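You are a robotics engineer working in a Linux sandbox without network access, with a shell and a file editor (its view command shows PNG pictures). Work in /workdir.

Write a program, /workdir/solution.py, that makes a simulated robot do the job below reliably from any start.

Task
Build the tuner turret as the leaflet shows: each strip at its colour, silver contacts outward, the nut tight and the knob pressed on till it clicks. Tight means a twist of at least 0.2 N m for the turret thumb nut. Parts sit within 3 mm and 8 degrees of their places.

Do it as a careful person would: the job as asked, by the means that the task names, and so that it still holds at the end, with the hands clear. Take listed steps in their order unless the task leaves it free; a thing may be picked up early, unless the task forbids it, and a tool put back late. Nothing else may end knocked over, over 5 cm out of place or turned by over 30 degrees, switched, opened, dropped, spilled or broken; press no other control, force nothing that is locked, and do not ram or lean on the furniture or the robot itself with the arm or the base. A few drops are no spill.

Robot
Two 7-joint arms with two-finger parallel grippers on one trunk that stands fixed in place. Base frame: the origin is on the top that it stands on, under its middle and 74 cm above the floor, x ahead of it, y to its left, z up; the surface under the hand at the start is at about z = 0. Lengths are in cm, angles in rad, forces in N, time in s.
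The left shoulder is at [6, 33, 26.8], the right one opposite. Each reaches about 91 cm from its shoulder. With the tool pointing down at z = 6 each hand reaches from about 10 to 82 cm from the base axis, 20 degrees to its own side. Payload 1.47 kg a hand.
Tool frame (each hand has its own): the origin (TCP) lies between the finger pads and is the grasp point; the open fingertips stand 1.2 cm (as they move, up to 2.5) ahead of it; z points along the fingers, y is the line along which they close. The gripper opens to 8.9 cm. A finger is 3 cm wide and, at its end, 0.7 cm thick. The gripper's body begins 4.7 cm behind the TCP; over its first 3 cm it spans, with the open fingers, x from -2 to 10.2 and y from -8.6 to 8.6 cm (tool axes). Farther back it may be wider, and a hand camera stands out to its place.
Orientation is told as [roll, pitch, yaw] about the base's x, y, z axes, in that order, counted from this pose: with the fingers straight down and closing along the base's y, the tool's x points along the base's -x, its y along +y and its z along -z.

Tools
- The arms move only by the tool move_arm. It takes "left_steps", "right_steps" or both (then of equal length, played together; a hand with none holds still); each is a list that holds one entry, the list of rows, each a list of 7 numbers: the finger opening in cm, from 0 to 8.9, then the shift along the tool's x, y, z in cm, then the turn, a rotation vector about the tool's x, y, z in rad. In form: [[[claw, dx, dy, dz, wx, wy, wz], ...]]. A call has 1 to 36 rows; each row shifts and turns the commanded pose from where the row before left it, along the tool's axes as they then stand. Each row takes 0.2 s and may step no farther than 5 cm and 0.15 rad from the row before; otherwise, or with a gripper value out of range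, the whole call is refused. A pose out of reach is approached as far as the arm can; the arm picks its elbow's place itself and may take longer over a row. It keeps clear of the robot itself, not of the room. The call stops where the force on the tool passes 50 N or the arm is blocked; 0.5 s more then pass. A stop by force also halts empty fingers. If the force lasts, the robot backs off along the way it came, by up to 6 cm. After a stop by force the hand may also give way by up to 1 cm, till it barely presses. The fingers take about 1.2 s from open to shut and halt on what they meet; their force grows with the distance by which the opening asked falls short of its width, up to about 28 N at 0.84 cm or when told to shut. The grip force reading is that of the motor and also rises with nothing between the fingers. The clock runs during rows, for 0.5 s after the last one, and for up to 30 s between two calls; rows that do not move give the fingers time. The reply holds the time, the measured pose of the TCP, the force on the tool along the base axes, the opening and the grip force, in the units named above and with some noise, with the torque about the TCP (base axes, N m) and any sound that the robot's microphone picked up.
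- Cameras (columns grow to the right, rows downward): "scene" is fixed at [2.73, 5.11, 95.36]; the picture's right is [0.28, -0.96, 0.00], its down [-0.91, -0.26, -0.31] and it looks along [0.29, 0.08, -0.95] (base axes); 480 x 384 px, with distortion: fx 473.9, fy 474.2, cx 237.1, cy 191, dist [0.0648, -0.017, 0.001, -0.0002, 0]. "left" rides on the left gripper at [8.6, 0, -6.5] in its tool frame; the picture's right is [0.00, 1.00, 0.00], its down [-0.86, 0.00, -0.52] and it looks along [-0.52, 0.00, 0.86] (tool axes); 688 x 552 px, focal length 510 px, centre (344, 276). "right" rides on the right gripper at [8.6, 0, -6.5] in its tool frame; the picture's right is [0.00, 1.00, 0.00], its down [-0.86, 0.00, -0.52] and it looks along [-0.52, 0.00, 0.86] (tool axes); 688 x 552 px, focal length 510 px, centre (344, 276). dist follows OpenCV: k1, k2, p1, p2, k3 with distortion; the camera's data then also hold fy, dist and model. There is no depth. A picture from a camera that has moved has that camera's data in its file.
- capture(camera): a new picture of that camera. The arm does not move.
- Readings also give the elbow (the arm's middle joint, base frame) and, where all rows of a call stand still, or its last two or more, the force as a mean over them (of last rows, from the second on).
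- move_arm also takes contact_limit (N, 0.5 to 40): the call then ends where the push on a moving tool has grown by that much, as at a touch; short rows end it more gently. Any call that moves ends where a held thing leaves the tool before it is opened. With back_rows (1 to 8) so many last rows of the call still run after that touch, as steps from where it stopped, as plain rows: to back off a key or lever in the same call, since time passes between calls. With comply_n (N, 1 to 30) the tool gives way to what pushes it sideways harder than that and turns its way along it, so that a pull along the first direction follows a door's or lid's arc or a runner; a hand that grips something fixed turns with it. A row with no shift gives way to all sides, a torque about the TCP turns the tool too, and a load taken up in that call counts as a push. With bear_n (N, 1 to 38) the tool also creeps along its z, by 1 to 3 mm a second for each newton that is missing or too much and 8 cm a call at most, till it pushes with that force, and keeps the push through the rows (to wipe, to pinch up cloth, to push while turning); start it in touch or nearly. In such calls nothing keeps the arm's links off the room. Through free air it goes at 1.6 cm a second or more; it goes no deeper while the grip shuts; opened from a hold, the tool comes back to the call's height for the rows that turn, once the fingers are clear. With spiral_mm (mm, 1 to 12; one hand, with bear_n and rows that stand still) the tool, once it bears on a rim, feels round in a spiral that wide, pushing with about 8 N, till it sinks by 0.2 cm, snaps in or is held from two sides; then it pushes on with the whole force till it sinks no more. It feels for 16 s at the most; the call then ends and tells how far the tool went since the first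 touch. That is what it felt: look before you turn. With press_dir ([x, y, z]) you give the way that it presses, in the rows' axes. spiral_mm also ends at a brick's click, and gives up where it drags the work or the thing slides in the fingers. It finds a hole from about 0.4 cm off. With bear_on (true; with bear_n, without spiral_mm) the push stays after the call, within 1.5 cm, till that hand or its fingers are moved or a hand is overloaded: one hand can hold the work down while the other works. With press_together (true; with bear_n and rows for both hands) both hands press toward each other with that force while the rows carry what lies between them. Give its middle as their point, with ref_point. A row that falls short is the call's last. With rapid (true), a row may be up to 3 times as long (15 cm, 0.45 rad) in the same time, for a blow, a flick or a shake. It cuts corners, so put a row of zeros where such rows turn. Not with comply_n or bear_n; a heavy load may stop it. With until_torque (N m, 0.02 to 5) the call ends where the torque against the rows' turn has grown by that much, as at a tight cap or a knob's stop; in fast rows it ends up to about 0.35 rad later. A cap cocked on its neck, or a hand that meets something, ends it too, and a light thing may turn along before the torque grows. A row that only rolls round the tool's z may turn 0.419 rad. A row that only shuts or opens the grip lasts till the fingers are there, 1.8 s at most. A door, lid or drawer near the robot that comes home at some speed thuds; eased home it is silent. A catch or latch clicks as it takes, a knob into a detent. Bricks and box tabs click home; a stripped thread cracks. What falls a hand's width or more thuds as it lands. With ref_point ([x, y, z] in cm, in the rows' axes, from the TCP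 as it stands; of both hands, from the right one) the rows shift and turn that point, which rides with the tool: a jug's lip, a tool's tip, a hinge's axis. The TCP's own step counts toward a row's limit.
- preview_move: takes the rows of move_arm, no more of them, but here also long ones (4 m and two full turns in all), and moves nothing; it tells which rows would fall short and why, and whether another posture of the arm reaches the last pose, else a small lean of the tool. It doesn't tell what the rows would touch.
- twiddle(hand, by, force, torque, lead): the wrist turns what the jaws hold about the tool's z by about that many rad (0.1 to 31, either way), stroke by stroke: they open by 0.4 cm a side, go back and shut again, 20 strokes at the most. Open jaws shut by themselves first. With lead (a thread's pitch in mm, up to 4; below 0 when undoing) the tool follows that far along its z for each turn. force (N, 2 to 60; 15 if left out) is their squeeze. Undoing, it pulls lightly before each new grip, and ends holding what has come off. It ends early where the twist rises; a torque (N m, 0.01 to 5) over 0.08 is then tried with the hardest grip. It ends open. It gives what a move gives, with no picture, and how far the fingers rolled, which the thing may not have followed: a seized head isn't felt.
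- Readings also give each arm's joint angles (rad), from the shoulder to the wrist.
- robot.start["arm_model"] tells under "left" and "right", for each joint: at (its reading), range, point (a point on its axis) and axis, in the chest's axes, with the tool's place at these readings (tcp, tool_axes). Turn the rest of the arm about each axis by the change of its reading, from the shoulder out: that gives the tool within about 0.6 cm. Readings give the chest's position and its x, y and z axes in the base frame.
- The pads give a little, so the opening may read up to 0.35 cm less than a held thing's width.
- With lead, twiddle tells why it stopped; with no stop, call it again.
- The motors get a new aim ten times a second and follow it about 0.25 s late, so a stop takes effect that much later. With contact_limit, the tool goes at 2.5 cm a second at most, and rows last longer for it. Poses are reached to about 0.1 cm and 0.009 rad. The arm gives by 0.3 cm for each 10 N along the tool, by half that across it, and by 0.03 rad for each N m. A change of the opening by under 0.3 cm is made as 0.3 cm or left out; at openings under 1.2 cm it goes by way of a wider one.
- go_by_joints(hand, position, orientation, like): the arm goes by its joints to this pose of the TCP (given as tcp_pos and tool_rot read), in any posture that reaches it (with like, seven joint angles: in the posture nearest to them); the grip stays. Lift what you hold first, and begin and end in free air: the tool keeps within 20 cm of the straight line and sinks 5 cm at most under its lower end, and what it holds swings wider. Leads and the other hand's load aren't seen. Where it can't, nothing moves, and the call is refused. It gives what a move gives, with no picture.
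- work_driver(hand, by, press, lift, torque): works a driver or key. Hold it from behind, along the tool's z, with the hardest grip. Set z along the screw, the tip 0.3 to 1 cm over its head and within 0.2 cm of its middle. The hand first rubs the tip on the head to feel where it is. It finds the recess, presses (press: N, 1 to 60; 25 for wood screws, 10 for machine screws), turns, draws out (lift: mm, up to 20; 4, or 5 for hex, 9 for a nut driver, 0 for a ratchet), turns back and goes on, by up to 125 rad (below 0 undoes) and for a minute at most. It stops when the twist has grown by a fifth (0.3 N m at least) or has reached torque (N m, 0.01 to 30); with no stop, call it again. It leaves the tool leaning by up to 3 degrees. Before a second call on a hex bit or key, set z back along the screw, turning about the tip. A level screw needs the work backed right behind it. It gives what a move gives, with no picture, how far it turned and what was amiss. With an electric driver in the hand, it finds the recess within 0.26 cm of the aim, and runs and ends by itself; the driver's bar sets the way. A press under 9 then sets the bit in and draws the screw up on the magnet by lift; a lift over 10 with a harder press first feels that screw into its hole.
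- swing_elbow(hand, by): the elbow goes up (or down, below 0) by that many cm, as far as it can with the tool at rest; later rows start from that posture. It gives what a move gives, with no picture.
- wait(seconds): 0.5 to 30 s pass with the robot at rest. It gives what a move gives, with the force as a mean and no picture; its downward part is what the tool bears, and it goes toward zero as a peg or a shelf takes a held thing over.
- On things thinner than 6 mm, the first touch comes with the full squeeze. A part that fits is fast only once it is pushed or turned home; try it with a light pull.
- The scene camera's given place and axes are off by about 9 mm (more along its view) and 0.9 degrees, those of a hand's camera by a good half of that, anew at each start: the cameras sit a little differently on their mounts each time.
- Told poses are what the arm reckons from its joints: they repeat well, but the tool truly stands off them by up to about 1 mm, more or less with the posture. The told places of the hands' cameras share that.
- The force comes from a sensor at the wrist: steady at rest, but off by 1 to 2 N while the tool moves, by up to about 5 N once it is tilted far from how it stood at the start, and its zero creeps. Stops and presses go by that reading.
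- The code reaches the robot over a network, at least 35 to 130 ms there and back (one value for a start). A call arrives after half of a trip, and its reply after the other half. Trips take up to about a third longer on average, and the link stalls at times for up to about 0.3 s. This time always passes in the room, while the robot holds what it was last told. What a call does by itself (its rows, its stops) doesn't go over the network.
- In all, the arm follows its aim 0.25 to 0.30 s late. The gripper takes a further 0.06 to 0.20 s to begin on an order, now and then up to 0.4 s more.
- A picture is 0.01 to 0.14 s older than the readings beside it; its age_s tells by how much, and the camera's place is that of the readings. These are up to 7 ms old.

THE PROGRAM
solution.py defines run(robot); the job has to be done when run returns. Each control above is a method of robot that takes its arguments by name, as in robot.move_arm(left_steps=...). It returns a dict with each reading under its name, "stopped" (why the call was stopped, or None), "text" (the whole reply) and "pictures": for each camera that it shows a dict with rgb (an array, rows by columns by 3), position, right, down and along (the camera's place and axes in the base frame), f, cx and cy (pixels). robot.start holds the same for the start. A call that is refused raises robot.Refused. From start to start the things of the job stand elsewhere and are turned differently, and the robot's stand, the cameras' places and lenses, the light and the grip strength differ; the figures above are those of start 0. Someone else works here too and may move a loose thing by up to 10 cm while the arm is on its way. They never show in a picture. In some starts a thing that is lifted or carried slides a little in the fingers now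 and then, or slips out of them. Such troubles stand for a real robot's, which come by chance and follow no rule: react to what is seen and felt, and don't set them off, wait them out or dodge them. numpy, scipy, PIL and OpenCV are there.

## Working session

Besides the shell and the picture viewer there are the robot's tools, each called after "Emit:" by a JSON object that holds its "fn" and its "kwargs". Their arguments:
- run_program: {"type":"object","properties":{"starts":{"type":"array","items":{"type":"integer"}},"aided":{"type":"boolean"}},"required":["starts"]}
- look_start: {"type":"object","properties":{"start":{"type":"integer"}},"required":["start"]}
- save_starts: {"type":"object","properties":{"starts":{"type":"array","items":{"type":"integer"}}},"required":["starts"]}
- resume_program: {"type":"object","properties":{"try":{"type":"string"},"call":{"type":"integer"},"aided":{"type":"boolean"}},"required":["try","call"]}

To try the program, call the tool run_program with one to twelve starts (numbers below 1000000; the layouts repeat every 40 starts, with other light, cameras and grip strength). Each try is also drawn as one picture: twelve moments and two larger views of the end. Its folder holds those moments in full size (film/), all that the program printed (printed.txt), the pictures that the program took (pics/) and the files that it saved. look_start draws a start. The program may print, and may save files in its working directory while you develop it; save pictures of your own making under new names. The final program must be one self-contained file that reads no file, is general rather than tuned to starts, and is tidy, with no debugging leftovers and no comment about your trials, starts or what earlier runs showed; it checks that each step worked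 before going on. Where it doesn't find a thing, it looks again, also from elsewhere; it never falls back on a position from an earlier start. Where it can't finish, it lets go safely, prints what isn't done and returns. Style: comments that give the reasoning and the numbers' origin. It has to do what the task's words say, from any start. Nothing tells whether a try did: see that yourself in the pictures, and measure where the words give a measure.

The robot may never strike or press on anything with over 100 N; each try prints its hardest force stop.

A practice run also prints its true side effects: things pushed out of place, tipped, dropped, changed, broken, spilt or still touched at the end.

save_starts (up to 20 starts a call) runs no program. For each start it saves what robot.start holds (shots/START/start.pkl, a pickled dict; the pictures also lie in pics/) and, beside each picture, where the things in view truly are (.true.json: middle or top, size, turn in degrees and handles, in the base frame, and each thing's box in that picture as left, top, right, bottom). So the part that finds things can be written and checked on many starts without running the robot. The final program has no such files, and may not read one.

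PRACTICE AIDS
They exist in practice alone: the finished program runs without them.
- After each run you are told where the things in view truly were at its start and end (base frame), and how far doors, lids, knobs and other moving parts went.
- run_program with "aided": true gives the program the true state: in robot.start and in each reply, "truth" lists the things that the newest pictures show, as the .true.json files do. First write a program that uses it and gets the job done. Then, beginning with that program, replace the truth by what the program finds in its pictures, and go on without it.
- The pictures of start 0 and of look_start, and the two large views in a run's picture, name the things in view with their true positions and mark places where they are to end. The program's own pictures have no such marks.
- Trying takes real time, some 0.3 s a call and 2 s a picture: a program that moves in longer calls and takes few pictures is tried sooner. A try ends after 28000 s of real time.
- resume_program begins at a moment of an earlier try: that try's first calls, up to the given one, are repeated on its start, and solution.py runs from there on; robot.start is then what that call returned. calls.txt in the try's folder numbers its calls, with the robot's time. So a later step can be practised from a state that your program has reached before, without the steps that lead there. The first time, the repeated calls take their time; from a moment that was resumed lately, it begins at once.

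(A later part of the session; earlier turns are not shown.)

View /workdir/viz/t.png

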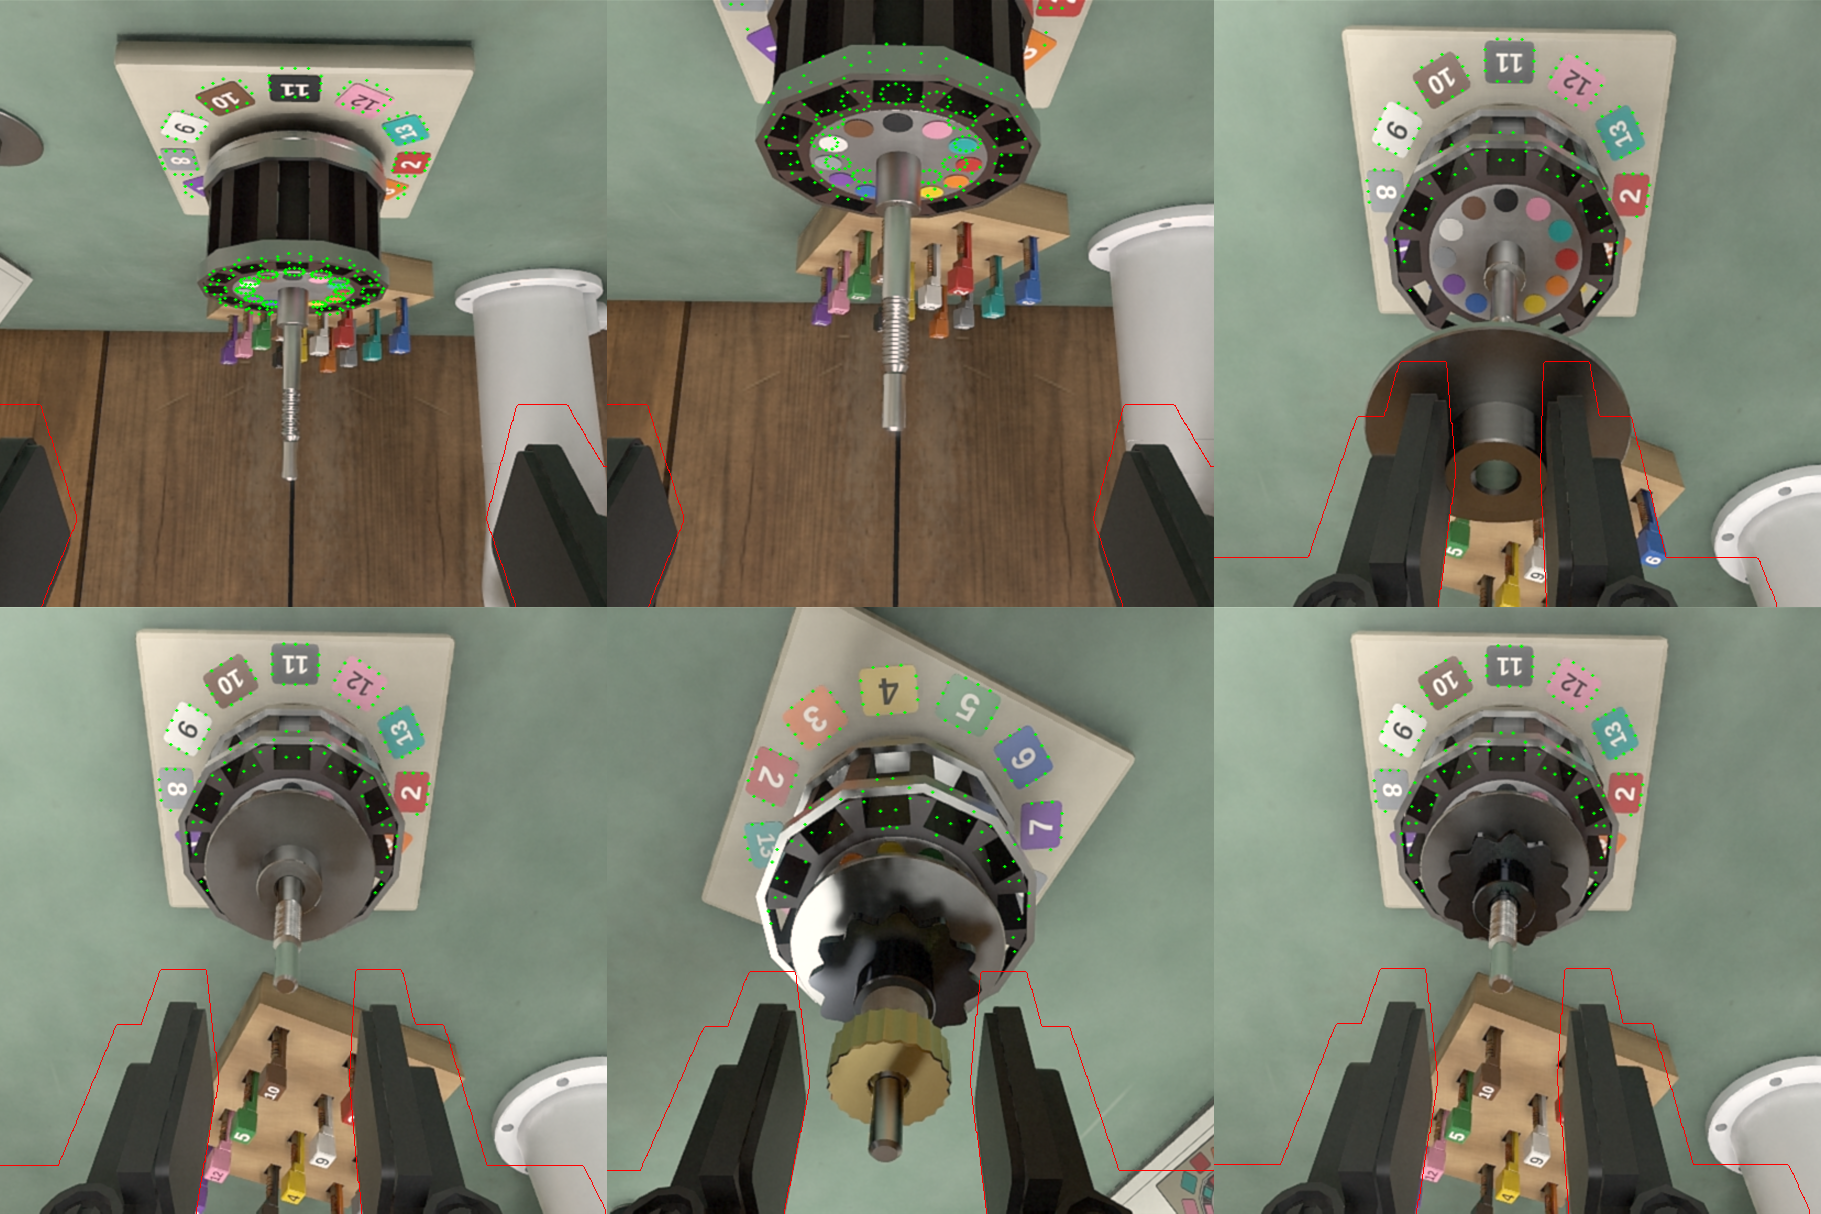

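```bash
cd /workdir && ls -la . src dev && wc -l src/*.py dev/*.py && cat src/a_head.py src/b_arm.py
```

```text
.:
total 64
drwxr-xr-x  9 agent agent  4096 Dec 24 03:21 .
drwxr-xr-x 22 root  root   4096 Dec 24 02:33 ..
drwxr-xr-x  3 agent agent  4096 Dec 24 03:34 dev
drwxr-xr-x  2 agent agent  4096 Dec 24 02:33 pics
drwxr-xr-x 20 agent agent  4096 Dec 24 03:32 runs
drwxr-xr-x 42 agent agent  4096 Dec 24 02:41 shots
-rw-r--r--  1 agent agent 27702 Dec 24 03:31 solution.py
drwxr-xr-x  2 agent agent  4096 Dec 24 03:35 src
drwxr-xr-x  3 agent agent  4096 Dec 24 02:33 start0
drwxr-xr-x  2 agent agent  4096 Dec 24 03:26 viz

dev:
total 2876
drwxr-xr-x 3 agent agent    4096 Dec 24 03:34 .
drwxr-xr-x 9 agent agent    4096 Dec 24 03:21 ..
-rw-r--r-- 1 agent agent    1940 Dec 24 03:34 S.py
drwxr-xr-x 2 agent agent    4096 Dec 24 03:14 __pycache__
-rw-r--r-- 1 agent agent     269 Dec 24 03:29 build.py
-rw-r--r-- 1 agent agent    2134 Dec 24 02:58 carve.py
-rw-r--r-- 1 agent agent    1557 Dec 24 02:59 carve2.py
-rw-r--r-- 1 agent agent     696 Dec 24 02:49 crop.py
-rw-r--r-- 1 agent agent    1392 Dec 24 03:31 hooks.py
-rw-r--r-- 1 agent agent    6240 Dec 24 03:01 lib.py
-rw-r--r-- 1 agent agent    1646 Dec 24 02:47 m_drum.py
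-rw-r--r-- 1 agent agent    1344 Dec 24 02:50 maps.py
-rw-r--r-- 1 agent agent    1001 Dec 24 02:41 mont.py
-rw-r--r-- 1 agent agent     196 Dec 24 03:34 mount0R.pkl
-rw-r--r-- 1 agent agent     640 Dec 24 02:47 par_drum.pkl
-rw-r--r-- 1 agent agent     586 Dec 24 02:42 tile.py
-rw-r--r-- 1 agent agent    4157 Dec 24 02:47 vis.py
-rw-r--r-- 1 agent agent 2861082 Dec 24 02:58 vox.pkl
-rw-r--r-- 1 agent agent     417 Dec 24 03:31 x_survey.py

src:
total 64
drwxr-xr-x 2 agent agent  4096 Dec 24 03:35 .
drwxr-xr-x 9 agent agent  4096 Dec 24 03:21 ..
-rw-r--r-- 1 agent agent  1451 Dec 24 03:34 a_head.py
-rw-r--r-- 1 agent agent  5423 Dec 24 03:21 b_arm.py
-rw-r--r-- 1 agent agent  7927 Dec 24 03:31 c_room.py
-rw-r--r-- 1 agent agent 10813 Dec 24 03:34 d_view.py
-rw-r--r-- 1 agent agent 13434 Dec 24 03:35 e_find.py
-rw-r--r-- 1 agent agent  6926 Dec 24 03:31 f_rig.py
   59 src/a_head.py
  108 src/b_arm.py
  147 src/c_room.py
  214 src/d_view.py
  254 src/e_find.py
  140 src/f_rig.py
   30 dev/S.py
    4 dev/build.py
   44 dev/carve.py
   24 dev/carve2.py
   10 dev/crop.py
   20 dev/hooks.py
  111 dev/lib.py
   23 dev/m_drum.py
   22 dev/maps.py
   16 dev/mont.py
   10 dev/tile.py
   76 dev/vis.py
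    6 dev/x_survey.py
 1318 total
import time
from functools import cached_property

import cv2
import numpy as np
from scipy.optimize import least_squares
from scipy.spatial.transform import Rotation

PI = np.pi
UP = np.array([0.0, 0.0, 1.0])
HANDS = ("left", "right")


def turn(axis, angle):
    """Rotation matrices about base axis 0, 1 or 2, for one angle or an array of them."""
    angle = np.asarray(angle, float)
    i, j = (axis + 1) % 3, (axis + 2) % 3
    R = np.zeros(angle.shape + (3, 3))
    R[..., axis, axis] = 1
    R[..., i, i] = R[..., j, j] = np.cos(angle)
    R[..., j, i] = np.sin(angle)
    R[..., i, j] = -np.sin(angle)
    return R


def rotation(vector):
    return cv2.Rodrigues(np.asarray(vector, float))[0]


def rotation_vector(R):
    return Rotation.from_matrix(R).as_rotvec()


def wrap(angle, period=2 * PI):
    return (angle + period / 2) % period - period / 2


def heading(angle):
    return np.array([np.cos(angle), np.sin(angle), 0.0])


def at_height(place, z):
    return np.array([place[0], place[1], z], float)


def norm(v):
    return np.linalg.norm(v, axis=-1)


TOOL_DOWN = np.diag([-1.0, 1.0, -1.0])      # the tool's axes at roll = pitch = yaw = 0


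def tool_axes(yaw, pitch=0.0, roll=0.0):
    """The tool's axes; the camera then rides on the side that faces away from `yaw`."""
    return turn(2, yaw) @ turn(1, pitch) @ turn(0, roll) @ TOOL_DOWN


def tool_angles(R):
    return Rotation.from_matrix(R @ TOOL_DOWN).as_euler("xyz")
# ---------------------------------------------------------------------------------------------
# The arms: kinematics and shape. The lengths are those of robot.start["arm_model"]. Both arms
# are built alike; the left one reads its joints 1, 3, 5 and 7 with the opposite sign.
# ---------------------------------------------------------------------------------------------

SHOULDER = {"left": np.array([6.0, 33.0, 26.8]), "right": np.array([6.0, -33.0, 26.8])}
SIGN = {"left": np.array([-1, 1, -1, 1, -1, 1, -1]), "right": np.ones(7)}
UPPER_ARM = np.array([5.25, 0.0, 29.3])
FOREARM = np.array([-7.75, 0.0, 34.25])
WRIST = np.array([-7.6, 0.0, 24.7])
FLANGE = np.diag([-1.0, -1.0, 1.0])
JOINT_LOW = np.array([-3.054, -2.025, -3.054, -0.052, -3.054, -1.658, -3.054])
JOINT_HIGH = np.array([3.054, 2.059, 3.054, 3.159, 3.054, 3.107, 3.054])


def link_frames(hand, q):
    """Origins (n, 7, 3) and axes (n, 7, 3, 3) of links 1 to 6 and of the tool, for n postures."""
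    q = np.atleast_2d(q)
    axes, R = [], np.eye(3)
    for joint in range(7):
        R = R @ turn(1 if joint % 2 else 2, q[:, joint])
        axes.append(R)
    shoulder = np.broadcast_to(SHOULDER[hand], (len(q), 3))
    elbow = shoulder + axes[2] @ UPPER_ARM
    wrist = elbow + axes[3] @ FOREARM
    axes[6] = axes[6] @ FLANGE
    origins = [shoulder, shoulder, shoulder, elbow, wrist, wrist, wrist + axes[5] @ WRIST]
    return np.stack(origins, 1), np.stack(axes, 1)


def tool_pose(hand, q):
    origins, axes = link_frames(hand, q)
    return origins[0, 6], axes[0, 6]


def postures(hand, place, R, rolls):
    """All postures that reach a tool pose with the last joint at one of the angles `rolls`."""
    R6 = R @ FLANGE @ turn(2, -rolls)
    reach = place - R6 @ WRIST - SHOULDER[hand]
    a, b = norm(UPPER_ARM), norm(FOREARM)
    bend = (norm(reach) ** 2 - a * a - b * b) / (2 * a * b)
    ok = np.abs(bend) < 1
    R6, reach, rolls = R6[ok], reach[ok], rolls[ok]
    q4 = np.arccos(bend[ok]) + np.arctan2(UPPER_ARM[0], UPPER_ARM[2]) - np.arctan2(FOREARM[0], FOREARM[2])
    # The elbow may swivel round the line from shoulder to wrist. Joint 5's axis has to stand
    # square to joint 6's, which leaves two places on that circle.
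    line = turn(1, -q4) @ UPPER_ARM + FOREARM
    line /= norm(line)[:, None]
    u = reach / norm(reach)[:, None]
    across = R6[:, :, 1] - u * (R6[:, :, 1] * u).sum(1, keepdims=True)
    cosine = -line[:, 2] * (R6[:, :, 1] * u).sum(1) / (line[:, 0] * norm(across) + 1e-12)
    across /= norm(across)[:, None] + 1e-12
    ok = np.abs(cosine) < 1
    sine = np.sqrt(np.clip(1 - cosine ** 2, 0, 1))
    found = []
    for side in (1, -1):
        v = cosine[:, None] * across + side * sine[:, None] * np.cross(u, across)
        z = line[:, 2:] * u + line[:, :1] * v
        x = line[:, :1] * u - line[:, 2:] * v
        R4 = np.stack([x, np.cross(z, x), z], 2)
        W = R4.transpose(0, 2, 1) @ R6
        q5, q6 = np.arctan2(-W[:, 0, 1], W[:, 1, 1]), np.arctan2(-W[:, 2, 0], W[:, 2, 2])
        S = R4 @ turn(1, -q4)
        for s in (1, -1):
            found.append(np.stack([np.arctan2(s * S[:, 1, 2], s * S[:, 0, 2]),
                                   s * np.arccos(np.clip(S[:, 2, 2], -1, 1)),
                                   np.arctan2(s * S[:, 2, 1], -s * S[:, 2, 0]), q4, q5, q6, rolls], 1)[ok])
    q = np.vstack(found)
    return q[((q > JOINT_LOW) & (q < JOINT_HIGH)).all(1)]


def _balls(link, *pieces):
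    """Rows of (link, x, y, z, radius) that fill the capsules (start, end, radius) of one link."""
    rows = []
    for start, end, radius in pieces:
        n = int(np.ceil(norm(np.subtract(end, start)) / (0.8 * radius))) + 1
        rows += [(link, *p, radius) for p in np.linspace(start, end, n)]
    return rows


# The links' outlines as balls in each link's own frame, measured in the cameras' pictures.
ARM_BALLS = np.array(
    _balls(0, ((0, 0, -12), (0, 0, 0), 4.9), ((0, -3.7, 0), (0, -7.5, 0), 5.2))
    + _balls(1, ((0, -7.5, 4), (0, -7.5, 11), 5.0), ((0, -3.7, 11.5), (0, 0, 12), 5.2))
    + _balls(2, ((0, 0, 16), (5.25, 0, 29.3), 4.9), ((5.25, 4, 29.3), (5.25, 8, 29.3), 4.8))
    + _balls(3, ((-2.5, 8, 3.2), (-7.75, 7.5, 9.7), 4.6), ((-7.75, 3.7, 10.2), (-7.75, 0, 10.7), 4.7),
             ((-7.75, 0, 14.7), (-7.75, 0, 18.7), 4.5))
    + _balls(4, ((0, 0, -11.5), (0, 0, -11.5), 4.4), ((0, 3.5, -9), (0, 6.5, -5.5), 3.3),
             ((0, 6, -2.7), (0, 6, -2.7), 3.5), ((0, -1, 0), (0, 5, 0), 4.3))
    + _balls(5, ((-3.8, 0, 0), (-7.6, 0, 0), 4.4), ((-7.6, 0, 3.2), (-7.6, 0, 9.5), 4.2)))


def hand_balls(opening):
    """Rows of (x, y, z, radius) in the tool's frame: housing, knuckles, fingers and camera."""
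    w = opening / 2
    rows = [(-3.8, 0, -11, 2.2), (8.9, 0, -6.9, 2.3), (6, 0, -9.7, 1.5)]
    for s in (1, -1):
        rows += [(0, 2 * s, -13, 3.3), (0, 2.6 * s, -9.5, 3.0), (0, s * (w / 2 + 3), -7, 2.3),
                 (0, s * (w + 2.3), -4.3, 2.3), (0, s * (w + 0.7), -1.5, 1.7), (0, s * (w + 0.4), 0.9, 1.6)]
    return np.array(rows)


def arm_balls(hand, q, tool_balls):
    """Centres (n, m, 3), radii (m) and link numbers (m) of the arm with this outline of its tool."""
    balls = np.vstack([ARM_BALLS, np.c_[np.full(len(tool_balls), 6), tool_balls]])
    link = balls[:, 0].astype(int)
    origins, axes = link_frames(hand, q)
    return origins[:, link] + np.einsum("nmij,mj->nmi", axes[:, link], balls[:, 1:4]), balls[:, 4], link
```

```bash
cd /workdir && cat src/c_room.py src/d_view.py
```

```text
# ---------------------------------------------------------------------------------------------
# The room and the ways through it. The robot keeps clear of itself but not of the room, and its
# left elbow works a hand's width from a wall, so every posture and every way is checked here.
# ---------------------------------------------------------------------------------------------

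MAST_BALLS = np.array(_balls(0, ((0, 0, 0), (0, 0, 2), 5.2), ((0, 0, 7), (0, 0, 7), 4.0),
                             ((-9, 0, 11), (3.5, 0, 11), 3.0), ((-1, 0, 14), (-16, 0, 72), 2.6),
                             ((-12, 0, 80), (-12, 0, 80), 10.0)))[:, 1:]
TRAVEL_FLOOR = 17.5         # between places all of the hand stays above the 16.2 cm spindle
JOINT_WEIGHT = np.array([1.0, 1.0, 0.8, 0.8, 0.5, 0.5, 0.3])
ROLLS = np.arange(-2.95, 2.95, 0.0125)


class Solid:
    """An upright box with rounded corners; `lean` tips it backward by that much for each cm up."""

    def __init__(self, place, top, radius=0.0, half=(0.0, 0.0), yaw=0.0, lean=0.0):
        self.place, self.top, self.radius = at_height(place, 0), top, radius
        self.half, self.axes, self.lean = np.array(half), turn(2, yaw), lean

    def distance(self, points):
        local = (points - self.place) @ self.axes
        local[..., 0] -= self.lean * local[..., 2]
        outside = np.abs(local[..., :2]) - self.half
        aside = norm(np.maximum(outside, 0)) + np.minimum(outside.max(-1), 0) - self.radius
        aside /= np.hypot(1, self.lean)
        above = local[..., 2] - self.top
        return np.where((aside > 0) & (above > 0), np.hypot(aside, above), np.maximum(aside, above))


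def column_balls(hand):
    x, y, _ = SHOULDER[hand]
    return np.array(_balls(0, ((x, y, 3), (x, y, 11), 5.2), ((x, y, -3), (x, y, -3), 7.5)))[:, 1:]


def ball_gaps(centres, radii, others):
    """The least gap of each of n sets of balls to the fixed balls `others` (rows x, y, z, radius)."""
    square = (centres ** 2).sum(-1)[..., None] + (others[:, :3] ** 2).sum(-1) - 2 * centres @ others[:, :3].T
    return (np.sqrt(np.maximum(square, 0)) - radii[:, None] - others[:, 3]).min((1, 2))


class Space:
    """What one arm has to keep clear of while the other stands still."""

    def __init__(self, hand, tool_balls, other_balls, wall, solids):
        self.hand, self.tool_balls, self.wall, self.solids = hand, tool_balls, wall, solids
        self.other, self.column = other_balls, column_balls(hand)
        link = np.r_[ARM_BALLS[:, 0], np.full(len(tool_balls), 6)]
        self.pairs = np.nonzero((link[None] - link[:, None] >= 3) | ((link[:, None] == 4) & (link[None] == 6)))

    def margins(self, q, low=False):
        """For n postures, the cm to spare on each count; below 0 means too close.

        `low` is for the straight moves down to the work, where the fingers go between things."""
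        q = np.atleast_2d(q)
        centres, radii, link = arm_balls(self.hand, q, self.tool_balls)
        i, j = self.pairs
        outer = link >= 3
        bulky = np.r_[np.ones(len(ARM_BALLS), bool), self.tool_balls[:, 2] < -3] if low else link >= 0
        lowest = (centres[..., 2] - radii)[:, outer & bulky].min(1)
        # The robot itself lifts an elbow that is less than about 16 cm over its shoulder.
        origins = link_frames(self.hand, q)[0] - SHOULDER[self.hand]
        elbow, line = origins[:, 3], origins[:, 4] / norm(origins[:, 4])[:, None]
        along = (elbow * line).sum(1)
        highest = along * line[:, 2] + np.sqrt(np.maximum(0, (norm(elbow) ** 2 - along ** 2) * (1 - line[:, 2] ** 2)))
        robot_gap = 0.0 if low else 1.5
        to_wall = self.wall - centres[..., 1] - radii
        counts = [to_wall[:, link < 5].min(1) - 3.0, to_wall[:, link >= 5].min(1) - 1.5,
                  (norm(centres[:, i] - centres[:, j]) - radii[i] - radii[j]).min(1) - robot_gap,
                  ball_gaps(centres[:, outer], radii[outer], np.vstack([self.column, MAST_BALLS])) - robot_gap,
                  ball_gaps(centres[:, ~outer], radii[~outer], MAST_BALLS) - 2.0,
                  ball_gaps(centres, radii, self.other) - 2.5,
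                  lowest - (1.0 if low else TRAVEL_FLOOR),
                  15 * (np.minimum(q - JOINT_LOW, JOINT_HIGH - q).min(1) - 0.12),
                  elbow[:, 2] - np.minimum(16.0, highest - 2.0)]
        gap = 0.3 if low else 1.5
        counts += [(s.distance(centres[:, bulky]) - radii[bulky]).min(1) - gap for s in self.solids]
        return np.stack(counts, 1)

    def options(self, poses):
        """Postures for the first of these tool poses from which the hand can go straight on to the
        others, with the least margin that each meets."""
        q = postures(self.hand, *poses[0], ROLLS)
        q = q[link_frames(self.hand, q)[0][:, 3, 2] > 28] if len(q) else q
        if not len(q):
            return q, np.zeros(0)
        q = q[np.unique(np.round(q / 0.2), axis=0, return_index=True)[1]]
        spare = self.margins(q, low=poses[0][0][2] < TRAVEL_FLOOR).min(1)
        q, spare = q[spare > -1], spare[spare > -1]
        now = q
        for place, R in poses[1:]:
            after = postures(self.hand, place, R, ROLLS)
            if not len(after) or not len(q):
                return q[:0], spare[:0]
            # In move_arm the joints change as little as they can.
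            change = norm(after[None] - now[:, None])
            now = after[change.argmin(1)]
            spare = np.minimum(spare, np.minimum(self.margins(now, low=True).min(1), 10 * (1.0 - change.min(1))))
        return q, spare

    def route(self, start, goal):
        """Postures that lead from start to goal by straight, clear lines of the joints, or None."""
        least = np.minimum(self.margins([start, goal]).min(0), 0) - 0.15

        def reach(a, b):
            """The last clear posture on the line from a to b."""
            q = np.linspace(a, b, int(np.abs((b - a) * JOINT_WEIGHT).max() / 0.04) + 2)
            clear = (self.margins(q) >= least).all(1)
            return b if clear.all() else q[max(0, clear.argmin() - 2)]

        if reach(start, goal) is goal:
            return [start, goal]
        rng = np.random.default_rng(int(1000 * abs(start.sum())))
        trees = [[[start]], [[goal]]]           # two random trees; each node is its way from the root

        def grow(tree, aim):
            way = min(tree, key=lambda w: norm((w[-1] - aim) * JOINT_WEIGHT))
            end = reach(way[-1], aim)
            if end is aim or norm(end - way[-1]) > 0.1:
                tree.append(way + [end])
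                return tree[-1]
            return way

        for attempt in range(1500):
            aim = start + (goal - start) * rng.uniform() + rng.normal(size=7) * min(1.5, 0.3 + attempt / 60)
            near, far = trees[attempt % 2], trees[1 - attempt % 2]
            first = grow(near, np.clip(aim, JOINT_LOW, JOINT_HIGH))
            second = grow(far, first[-1])
            if second[-1] is first[-1]:
                break
        else:
            return None
        way = first + second[-2::-1]
        way = way[::-1] if attempt % 2 else way
        for _ in range(40):                     # cut corners
            if len(way) < 3:
                break
            i, j = np.sort(rng.choice(len(way) - 1, 2, replace=False))
            a, b = (way[k] + (way[k + 1] - way[k]) * rng.choice([0, rng.uniform(), 1]) for k in (i, j))
            if norm(b - a) > 0.05 and reach(a, b) is b:
                way = way[:i + 1] + [a, b] + way[j + 1:]
                way = [q for k, q in enumerate(way) if k == 0 or norm(q - way[k - 1]) > 1e-9]
        short = [way[0]]
        while short[-1] is not way[-1]:         # and drop the stops that aren't needed
            k = next(k for k, q in enumerate(way) if q is short[-1])
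            short.append(next((q for q in way[:k + 1:-1] if reach(short[-1], q) is q), way[k + 1]))
        return short
# ---------------------------------------------------------------------------------------------
# Pictures from the hand cameras.
# ---------------------------------------------------------------------------------------------

CAMERA_PLACE = np.array([8.6, 0.0, -6.5])
CAMERA_TILT = np.arcsin(0.517)              # the camera looks this far in from the tool's z
CAMERA_AXES = turn(1, -CAMERA_TILT) @ turn(2, PI / 2)


BENCH = np.array([85.0, 100.0, 84.0])       # the bench's green, to which all pictures are balanced


class Camera:
    """What has been learnt about one hand camera."""

    def __init__(self):
        self.mount = np.zeros(6)    # how far it sits off its told mounting: shift (tool axes), turn (its own)
        self.gain = np.ones(3)      # takes out its brightness and colour cast

    def balance(self, image):
        red, green, blue = image[::4, ::4].reshape(-1, 3).T + 3
        greenish = (np.abs(np.log(green * green / (red * blue)) - 0.36) < 0.12) & (green > np.maximum(red, 30))
        if greenish.mean() > 0.08:
            self.gain = BENCH / np.median(image[::4, ::4].reshape(-1, 3)[greenish], 0)
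        return (image * self.gain).astype(np.float32)


class View:
    """One picture and the tool pose it was taken from. A better calibration improves it later on."""

    def __init__(self, picture, tool_place, lens, opening):
        self.image = lens.balance(cv2.GaussianBlur(picture["rgb"].astype(np.float32), (0, 0), 0.7))
        self.size = np.array(self.image.shape[1::-1])
        self.focal, self.centre = picture["f"], np.array([picture["cx"], picture["cy"]]) - 0.5
        told = Rotation.from_matrix(np.array([picture["right"], picture["down"], picture["along"]]).T)
        self.tool_place, self.tool_axes = np.array(tool_place, float), told.as_matrix() @ CAMERA_AXES.T
        self.lens, self.opening = lens, opening

    @cached_property
    def tint(self):
        """log(green / red) and log(green / blue) of each pixel, which shadows leave as they are."""
        logs = np.log(cv2.GaussianBlur(self.image, (0, 0), 0.6) + 3)
        return logs[..., 1:2] - logs[..., ::2]

    @cached_property
    def bench(self):
        """1 where the bare bench shows, else 0."""
        off = self.tint - np.log(BENCH[1] / BENCH[::2]) + 0.006
        return ((np.abs(off.sum(-1)) < 0.13) & (np.abs(off[..., 0] - off[..., 1]) < 0.13)
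                & (self.image[..., 1] > 28) & (self.image[..., 1] < 190)).astype(np.float32)

    @cached_property
    def fingers(self):
        """1 where the hand's own fingers fill the picture."""
        mask = np.zeros(self.image.shape[:2], np.uint8)
        w, tip = self.opening / 2, np.interp(self.opening, [3, 6, 7.5, 8.9], [2.5, 2.15, 1.8, 1.2])
        # Half the width, outer side, rear and front of the pad, of its backing and of the knuckle.
        for half, outer, rear, front in ((1.55, 0.8, -5.6, 0.1), (0.9, 1.55, -6.0, -0.8), (1.6, 2.6, -7.0, -4.3)):
            for side in (1, -1):
                box = np.array([(x, side * (w + y), tip + z) for x in (-half, half)
                                for y in (-0.03, outer) for z in (rear, front)])
                corners = self.pixels(self.tool_place + box @ self.tool_axes.T)
                cv2.fillConvexPoly(mask, cv2.convexHull(np.round(corners).astype(np.int32)), 1)
        # Before the calibration the fingers may show 30 pixels off.
        return cv2.dilate(mask, np.ones((5, 5) if self.lens.mount.any() else (61, 61), np.uint8))

    def camera(self):
        return (self.tool_place + self.tool_axes @ (CAMERA_PLACE + self.lens.mount[:3]),
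                self.tool_axes @ CAMERA_AXES @ rotation(self.lens.mount[3:]))

    def pixels(self, points):
        place, axes = self.camera()
        local = (points - place) @ axes
        return self.centre + self.focal * local[..., :2] / np.maximum(local[..., 2:], 0.1)

    def points(self, pixels, z):
        """Where the rays through these pixels meet the level z."""
        place, axes = self.camera()
        flat = (np.asarray(pixels, float) - self.centre) / self.focal
        rays = np.concatenate([flat, np.ones(flat.shape[:-1] + (1,))], -1) @ axes.T
        return place + rays * (z - place[2]) / np.minimum(rays[..., 2:], -1e-3)

    def sample(self, pixels, image=None):
        image = self.image if image is None else image
        flat = np.asarray(pixels, np.float32).reshape(-1, 2)
        padded = np.resize(flat, (len(flat) // 1000 + 1, 1000, 2))      # remap wants short sides
        values = cv2.remap(image, padded, None, cv2.INTER_LINEAR, borderMode=cv2.BORDER_REPLICATE)
        return values.reshape((-1,) + image.shape[2:])[:len(flat)].reshape(pixels.shape[:-1] + image.shape[2:])

    def shows(self, pixels):
        """Which of these pixels lie in the picture and beside the fingers."""
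        return ((pixels > 3) & (pixels < self.size - 4)).all(-1) & (self.sample(pixels, self.fingers) == 0)

    def edges(self, pixels, normals, reach):
        """How far along each normal the likeliest edge lies, how strong it is and whether there is one."""
        steps = np.arange(-reach - 1, reach + 1.01, 0.5)
        across = pixels[:, None] + normals[:, None] * steps[:, None]
        sideways = normals[:, None, ::-1] * [-1, 1]
        profile = sum(self.sample(across + k * sideways) for k in (-1, 0, 1)) / 3
        slope, steps = norm(profile[:, 2:] - profile[:, :-2]), steps[1:-1]
        best = (slope * np.exp(-0.5 * (steps / reach) ** 2))[:, 1:-1].argmax(1) + 1
        before, peak, after = (slope[np.arange(len(best)), best + k] for k in (-1, 0, 1))
        offset = steps[best] + 0.25 * (before - after) / np.minimum(before - 2 * peak + after, -1e-6)
        return offset, peak, (peak >= before) & (peak >= after) & (peak > 4)


def edge_pixels(view, points, tangents):
    pixels = view.pixels(points)
    along = view.pixels(points + 0.01 * tangents) - pixels
    return pixels, along[..., ::-1] * [1, -1] / (norm(along)[..., None] + 1e-12)


def fit(views, model, guess, reaches=(6, 4, 2.5, 2), doubt=None):
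    """Adjusts a model's numbers till its edges lie on those in the pictures.

    model(numbers, view) gives edge points, their tangents and which of them nothing hides; `doubt`
    is how far each number may be from its guess. Returns the numbers and the share of the edge
    points in sight that were met to within a pixel."""
    guess = numbers = np.array(guess, float)
    for reach in reaches:
        marks, in_sight = [], 0
        for view in views:
            points, tangents, free = model(numbers, view)
            pixels, normals = edge_pixels(view, points, tangents)
            offset, _, found = view.edges(pixels, normals, reach)
            free = free & view.shows(pixels)
            in_sight += free.sum()
            use = free & found
            marks.append((use, normals[use], (pixels + normals * offset[:, None])[use]))
        if sum(use.sum() for use, _, _ in marks) < 12:
            return numbers, 0.0

        def misses(trial):
            return np.concatenate([((view.pixels(model(trial, view)[0][use]) - marked) * normals).sum(1)
                                   for view, (use, normals, marked) in zip(views, marks)])

        def residuals(trial):
            miss, scale = misses(trial), max(0.4, reach / 5)
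            soft = np.sign(miss) * scale * np.sqrt(np.log1p((miss / scale) ** 2))   # stray edges count little
            return soft if doubt is None else np.r_[soft, (trial - guess) / doubt]

        numbers = least_squares(residuals, numbers, x_scale="jac", max_nfev=8).x
    return numbers, (np.abs(misses(numbers)) < 1.0).sum() / in_sight


def sweep(view, points, tangents, shifts):
    """For each shift of these edge points, how well they lie on edges in the picture (0 to 1)."""
    pixels, normals = edge_pixels(view, points + shifts[:, None], tangents)
    slope = norm(view.sample(pixels + normals) - view.sample(pixels - normals))
    shown = view.shows(pixels)
    return (shown * slope / (slope + 15)).sum(1) / np.maximum(shown.sum(1), 0.4 * len(points))


def grid(reach, step):
    """Shifts along the bench that fill a square."""
    ticks = np.arange(-round(reach / step), round(reach / step) + 1) * step
    return np.stack(np.broadcast_arrays(ticks[:, None], ticks[None], 0.0), -1)


def circle(radius, z, count, x=0.0):
    angles = np.arange(count) * 2 * PI / count
    out = np.c_[np.cos(angles), np.sin(angles), np.zeros(count)]
    return radius * out + [x, 0, z], np.cross(UP, out)


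def line(start, end, count):
    start, end = np.array(start, float), np.array(end, float)
    share = (np.arange(count) + 1.0)[:, None] / (count + 1)
    return start + share * (end - start), np.tile((end - start) / norm(end - start), (count, 1))


def rectangle(x, y, z, half_x, half_y, count):
    corners = [(x + a * half_x, y + b * half_y, z) for a, b in ((-1, -1), (1, -1), (1, 1), (-1, 1))]
    return joined(*(line(corners[k - 1], corners[k], count) for k in range(4)))


def joined(*outlines):
    return tuple(np.vstack(arrays) for arrays in zip(*outlines))


def placed(outline, place, R):
    return outline[0] @ R.T + place, outline[1] @ R.T


def hidden(points, eye, centre, cylinders):
    """Which points upright cylinders (radius, low, high) about `centre` hide from the eye."""
    ray = eye - points
    nearest = ((centre[:2] - points[..., :2]) * ray[..., :2]).sum(-1) / (norm(ray[..., :2]) ** 2 + 1e-9)
    result = np.zeros(points.shape[:-1], bool)
    for radius, low, high in cylinders:
        enter, leave = (np.clip((centre[2] + z - points[..., 2]) / ray[..., 2], 0, 1) for z in (low, high))
        closest = points[..., :2] + np.clip(nearest, enter, leave)[..., None] * ray[..., :2]
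        result |= (leave > enter + 1e-4) & (norm(closest - centre[:2]) < radius)
    return result


def look_pose(camera_place, yaw, slant=0.0):
    """The tool pose that puts the camera there, looking `slant` off the vertical toward `yaw`."""
    R = tool_axes(yaw, CAMERA_TILT - slant)
    return np.array(camera_place, float) - R @ CAMERA_PLACE, R


def find_wall(view):
    """The y at which the green bench meets the brown wall on its left, or None."""
    red, green = view.image[..., 0], view.image[..., 1]
    bench = cv2.erode((green > 1.06 * red).astype(np.uint8), np.ones((5, 5), np.uint8)) > 0
    wood = cv2.blur((red > 1.2 * green).astype(np.float32), (15, 1)) > 0.9
    rows, columns = np.nonzero(bench[:, :-16] & ~bench[:, 1:-15] & wood[:, 16:])
    y = view.points(np.c_[columns + 2.5, rows], 0.0)[:, 1]
    y = y[(y > SHOULDER["left"][1] + 8) & (y < 120)]
    if len(y) < 60:
        return None
    support = (np.abs(y[:, None] - y[None]) < 1.0).sum(1)
    return float(np.median(y[np.abs(y - y[support.argmax()]) < 1.0])) if support.max() >= 60 else None
```

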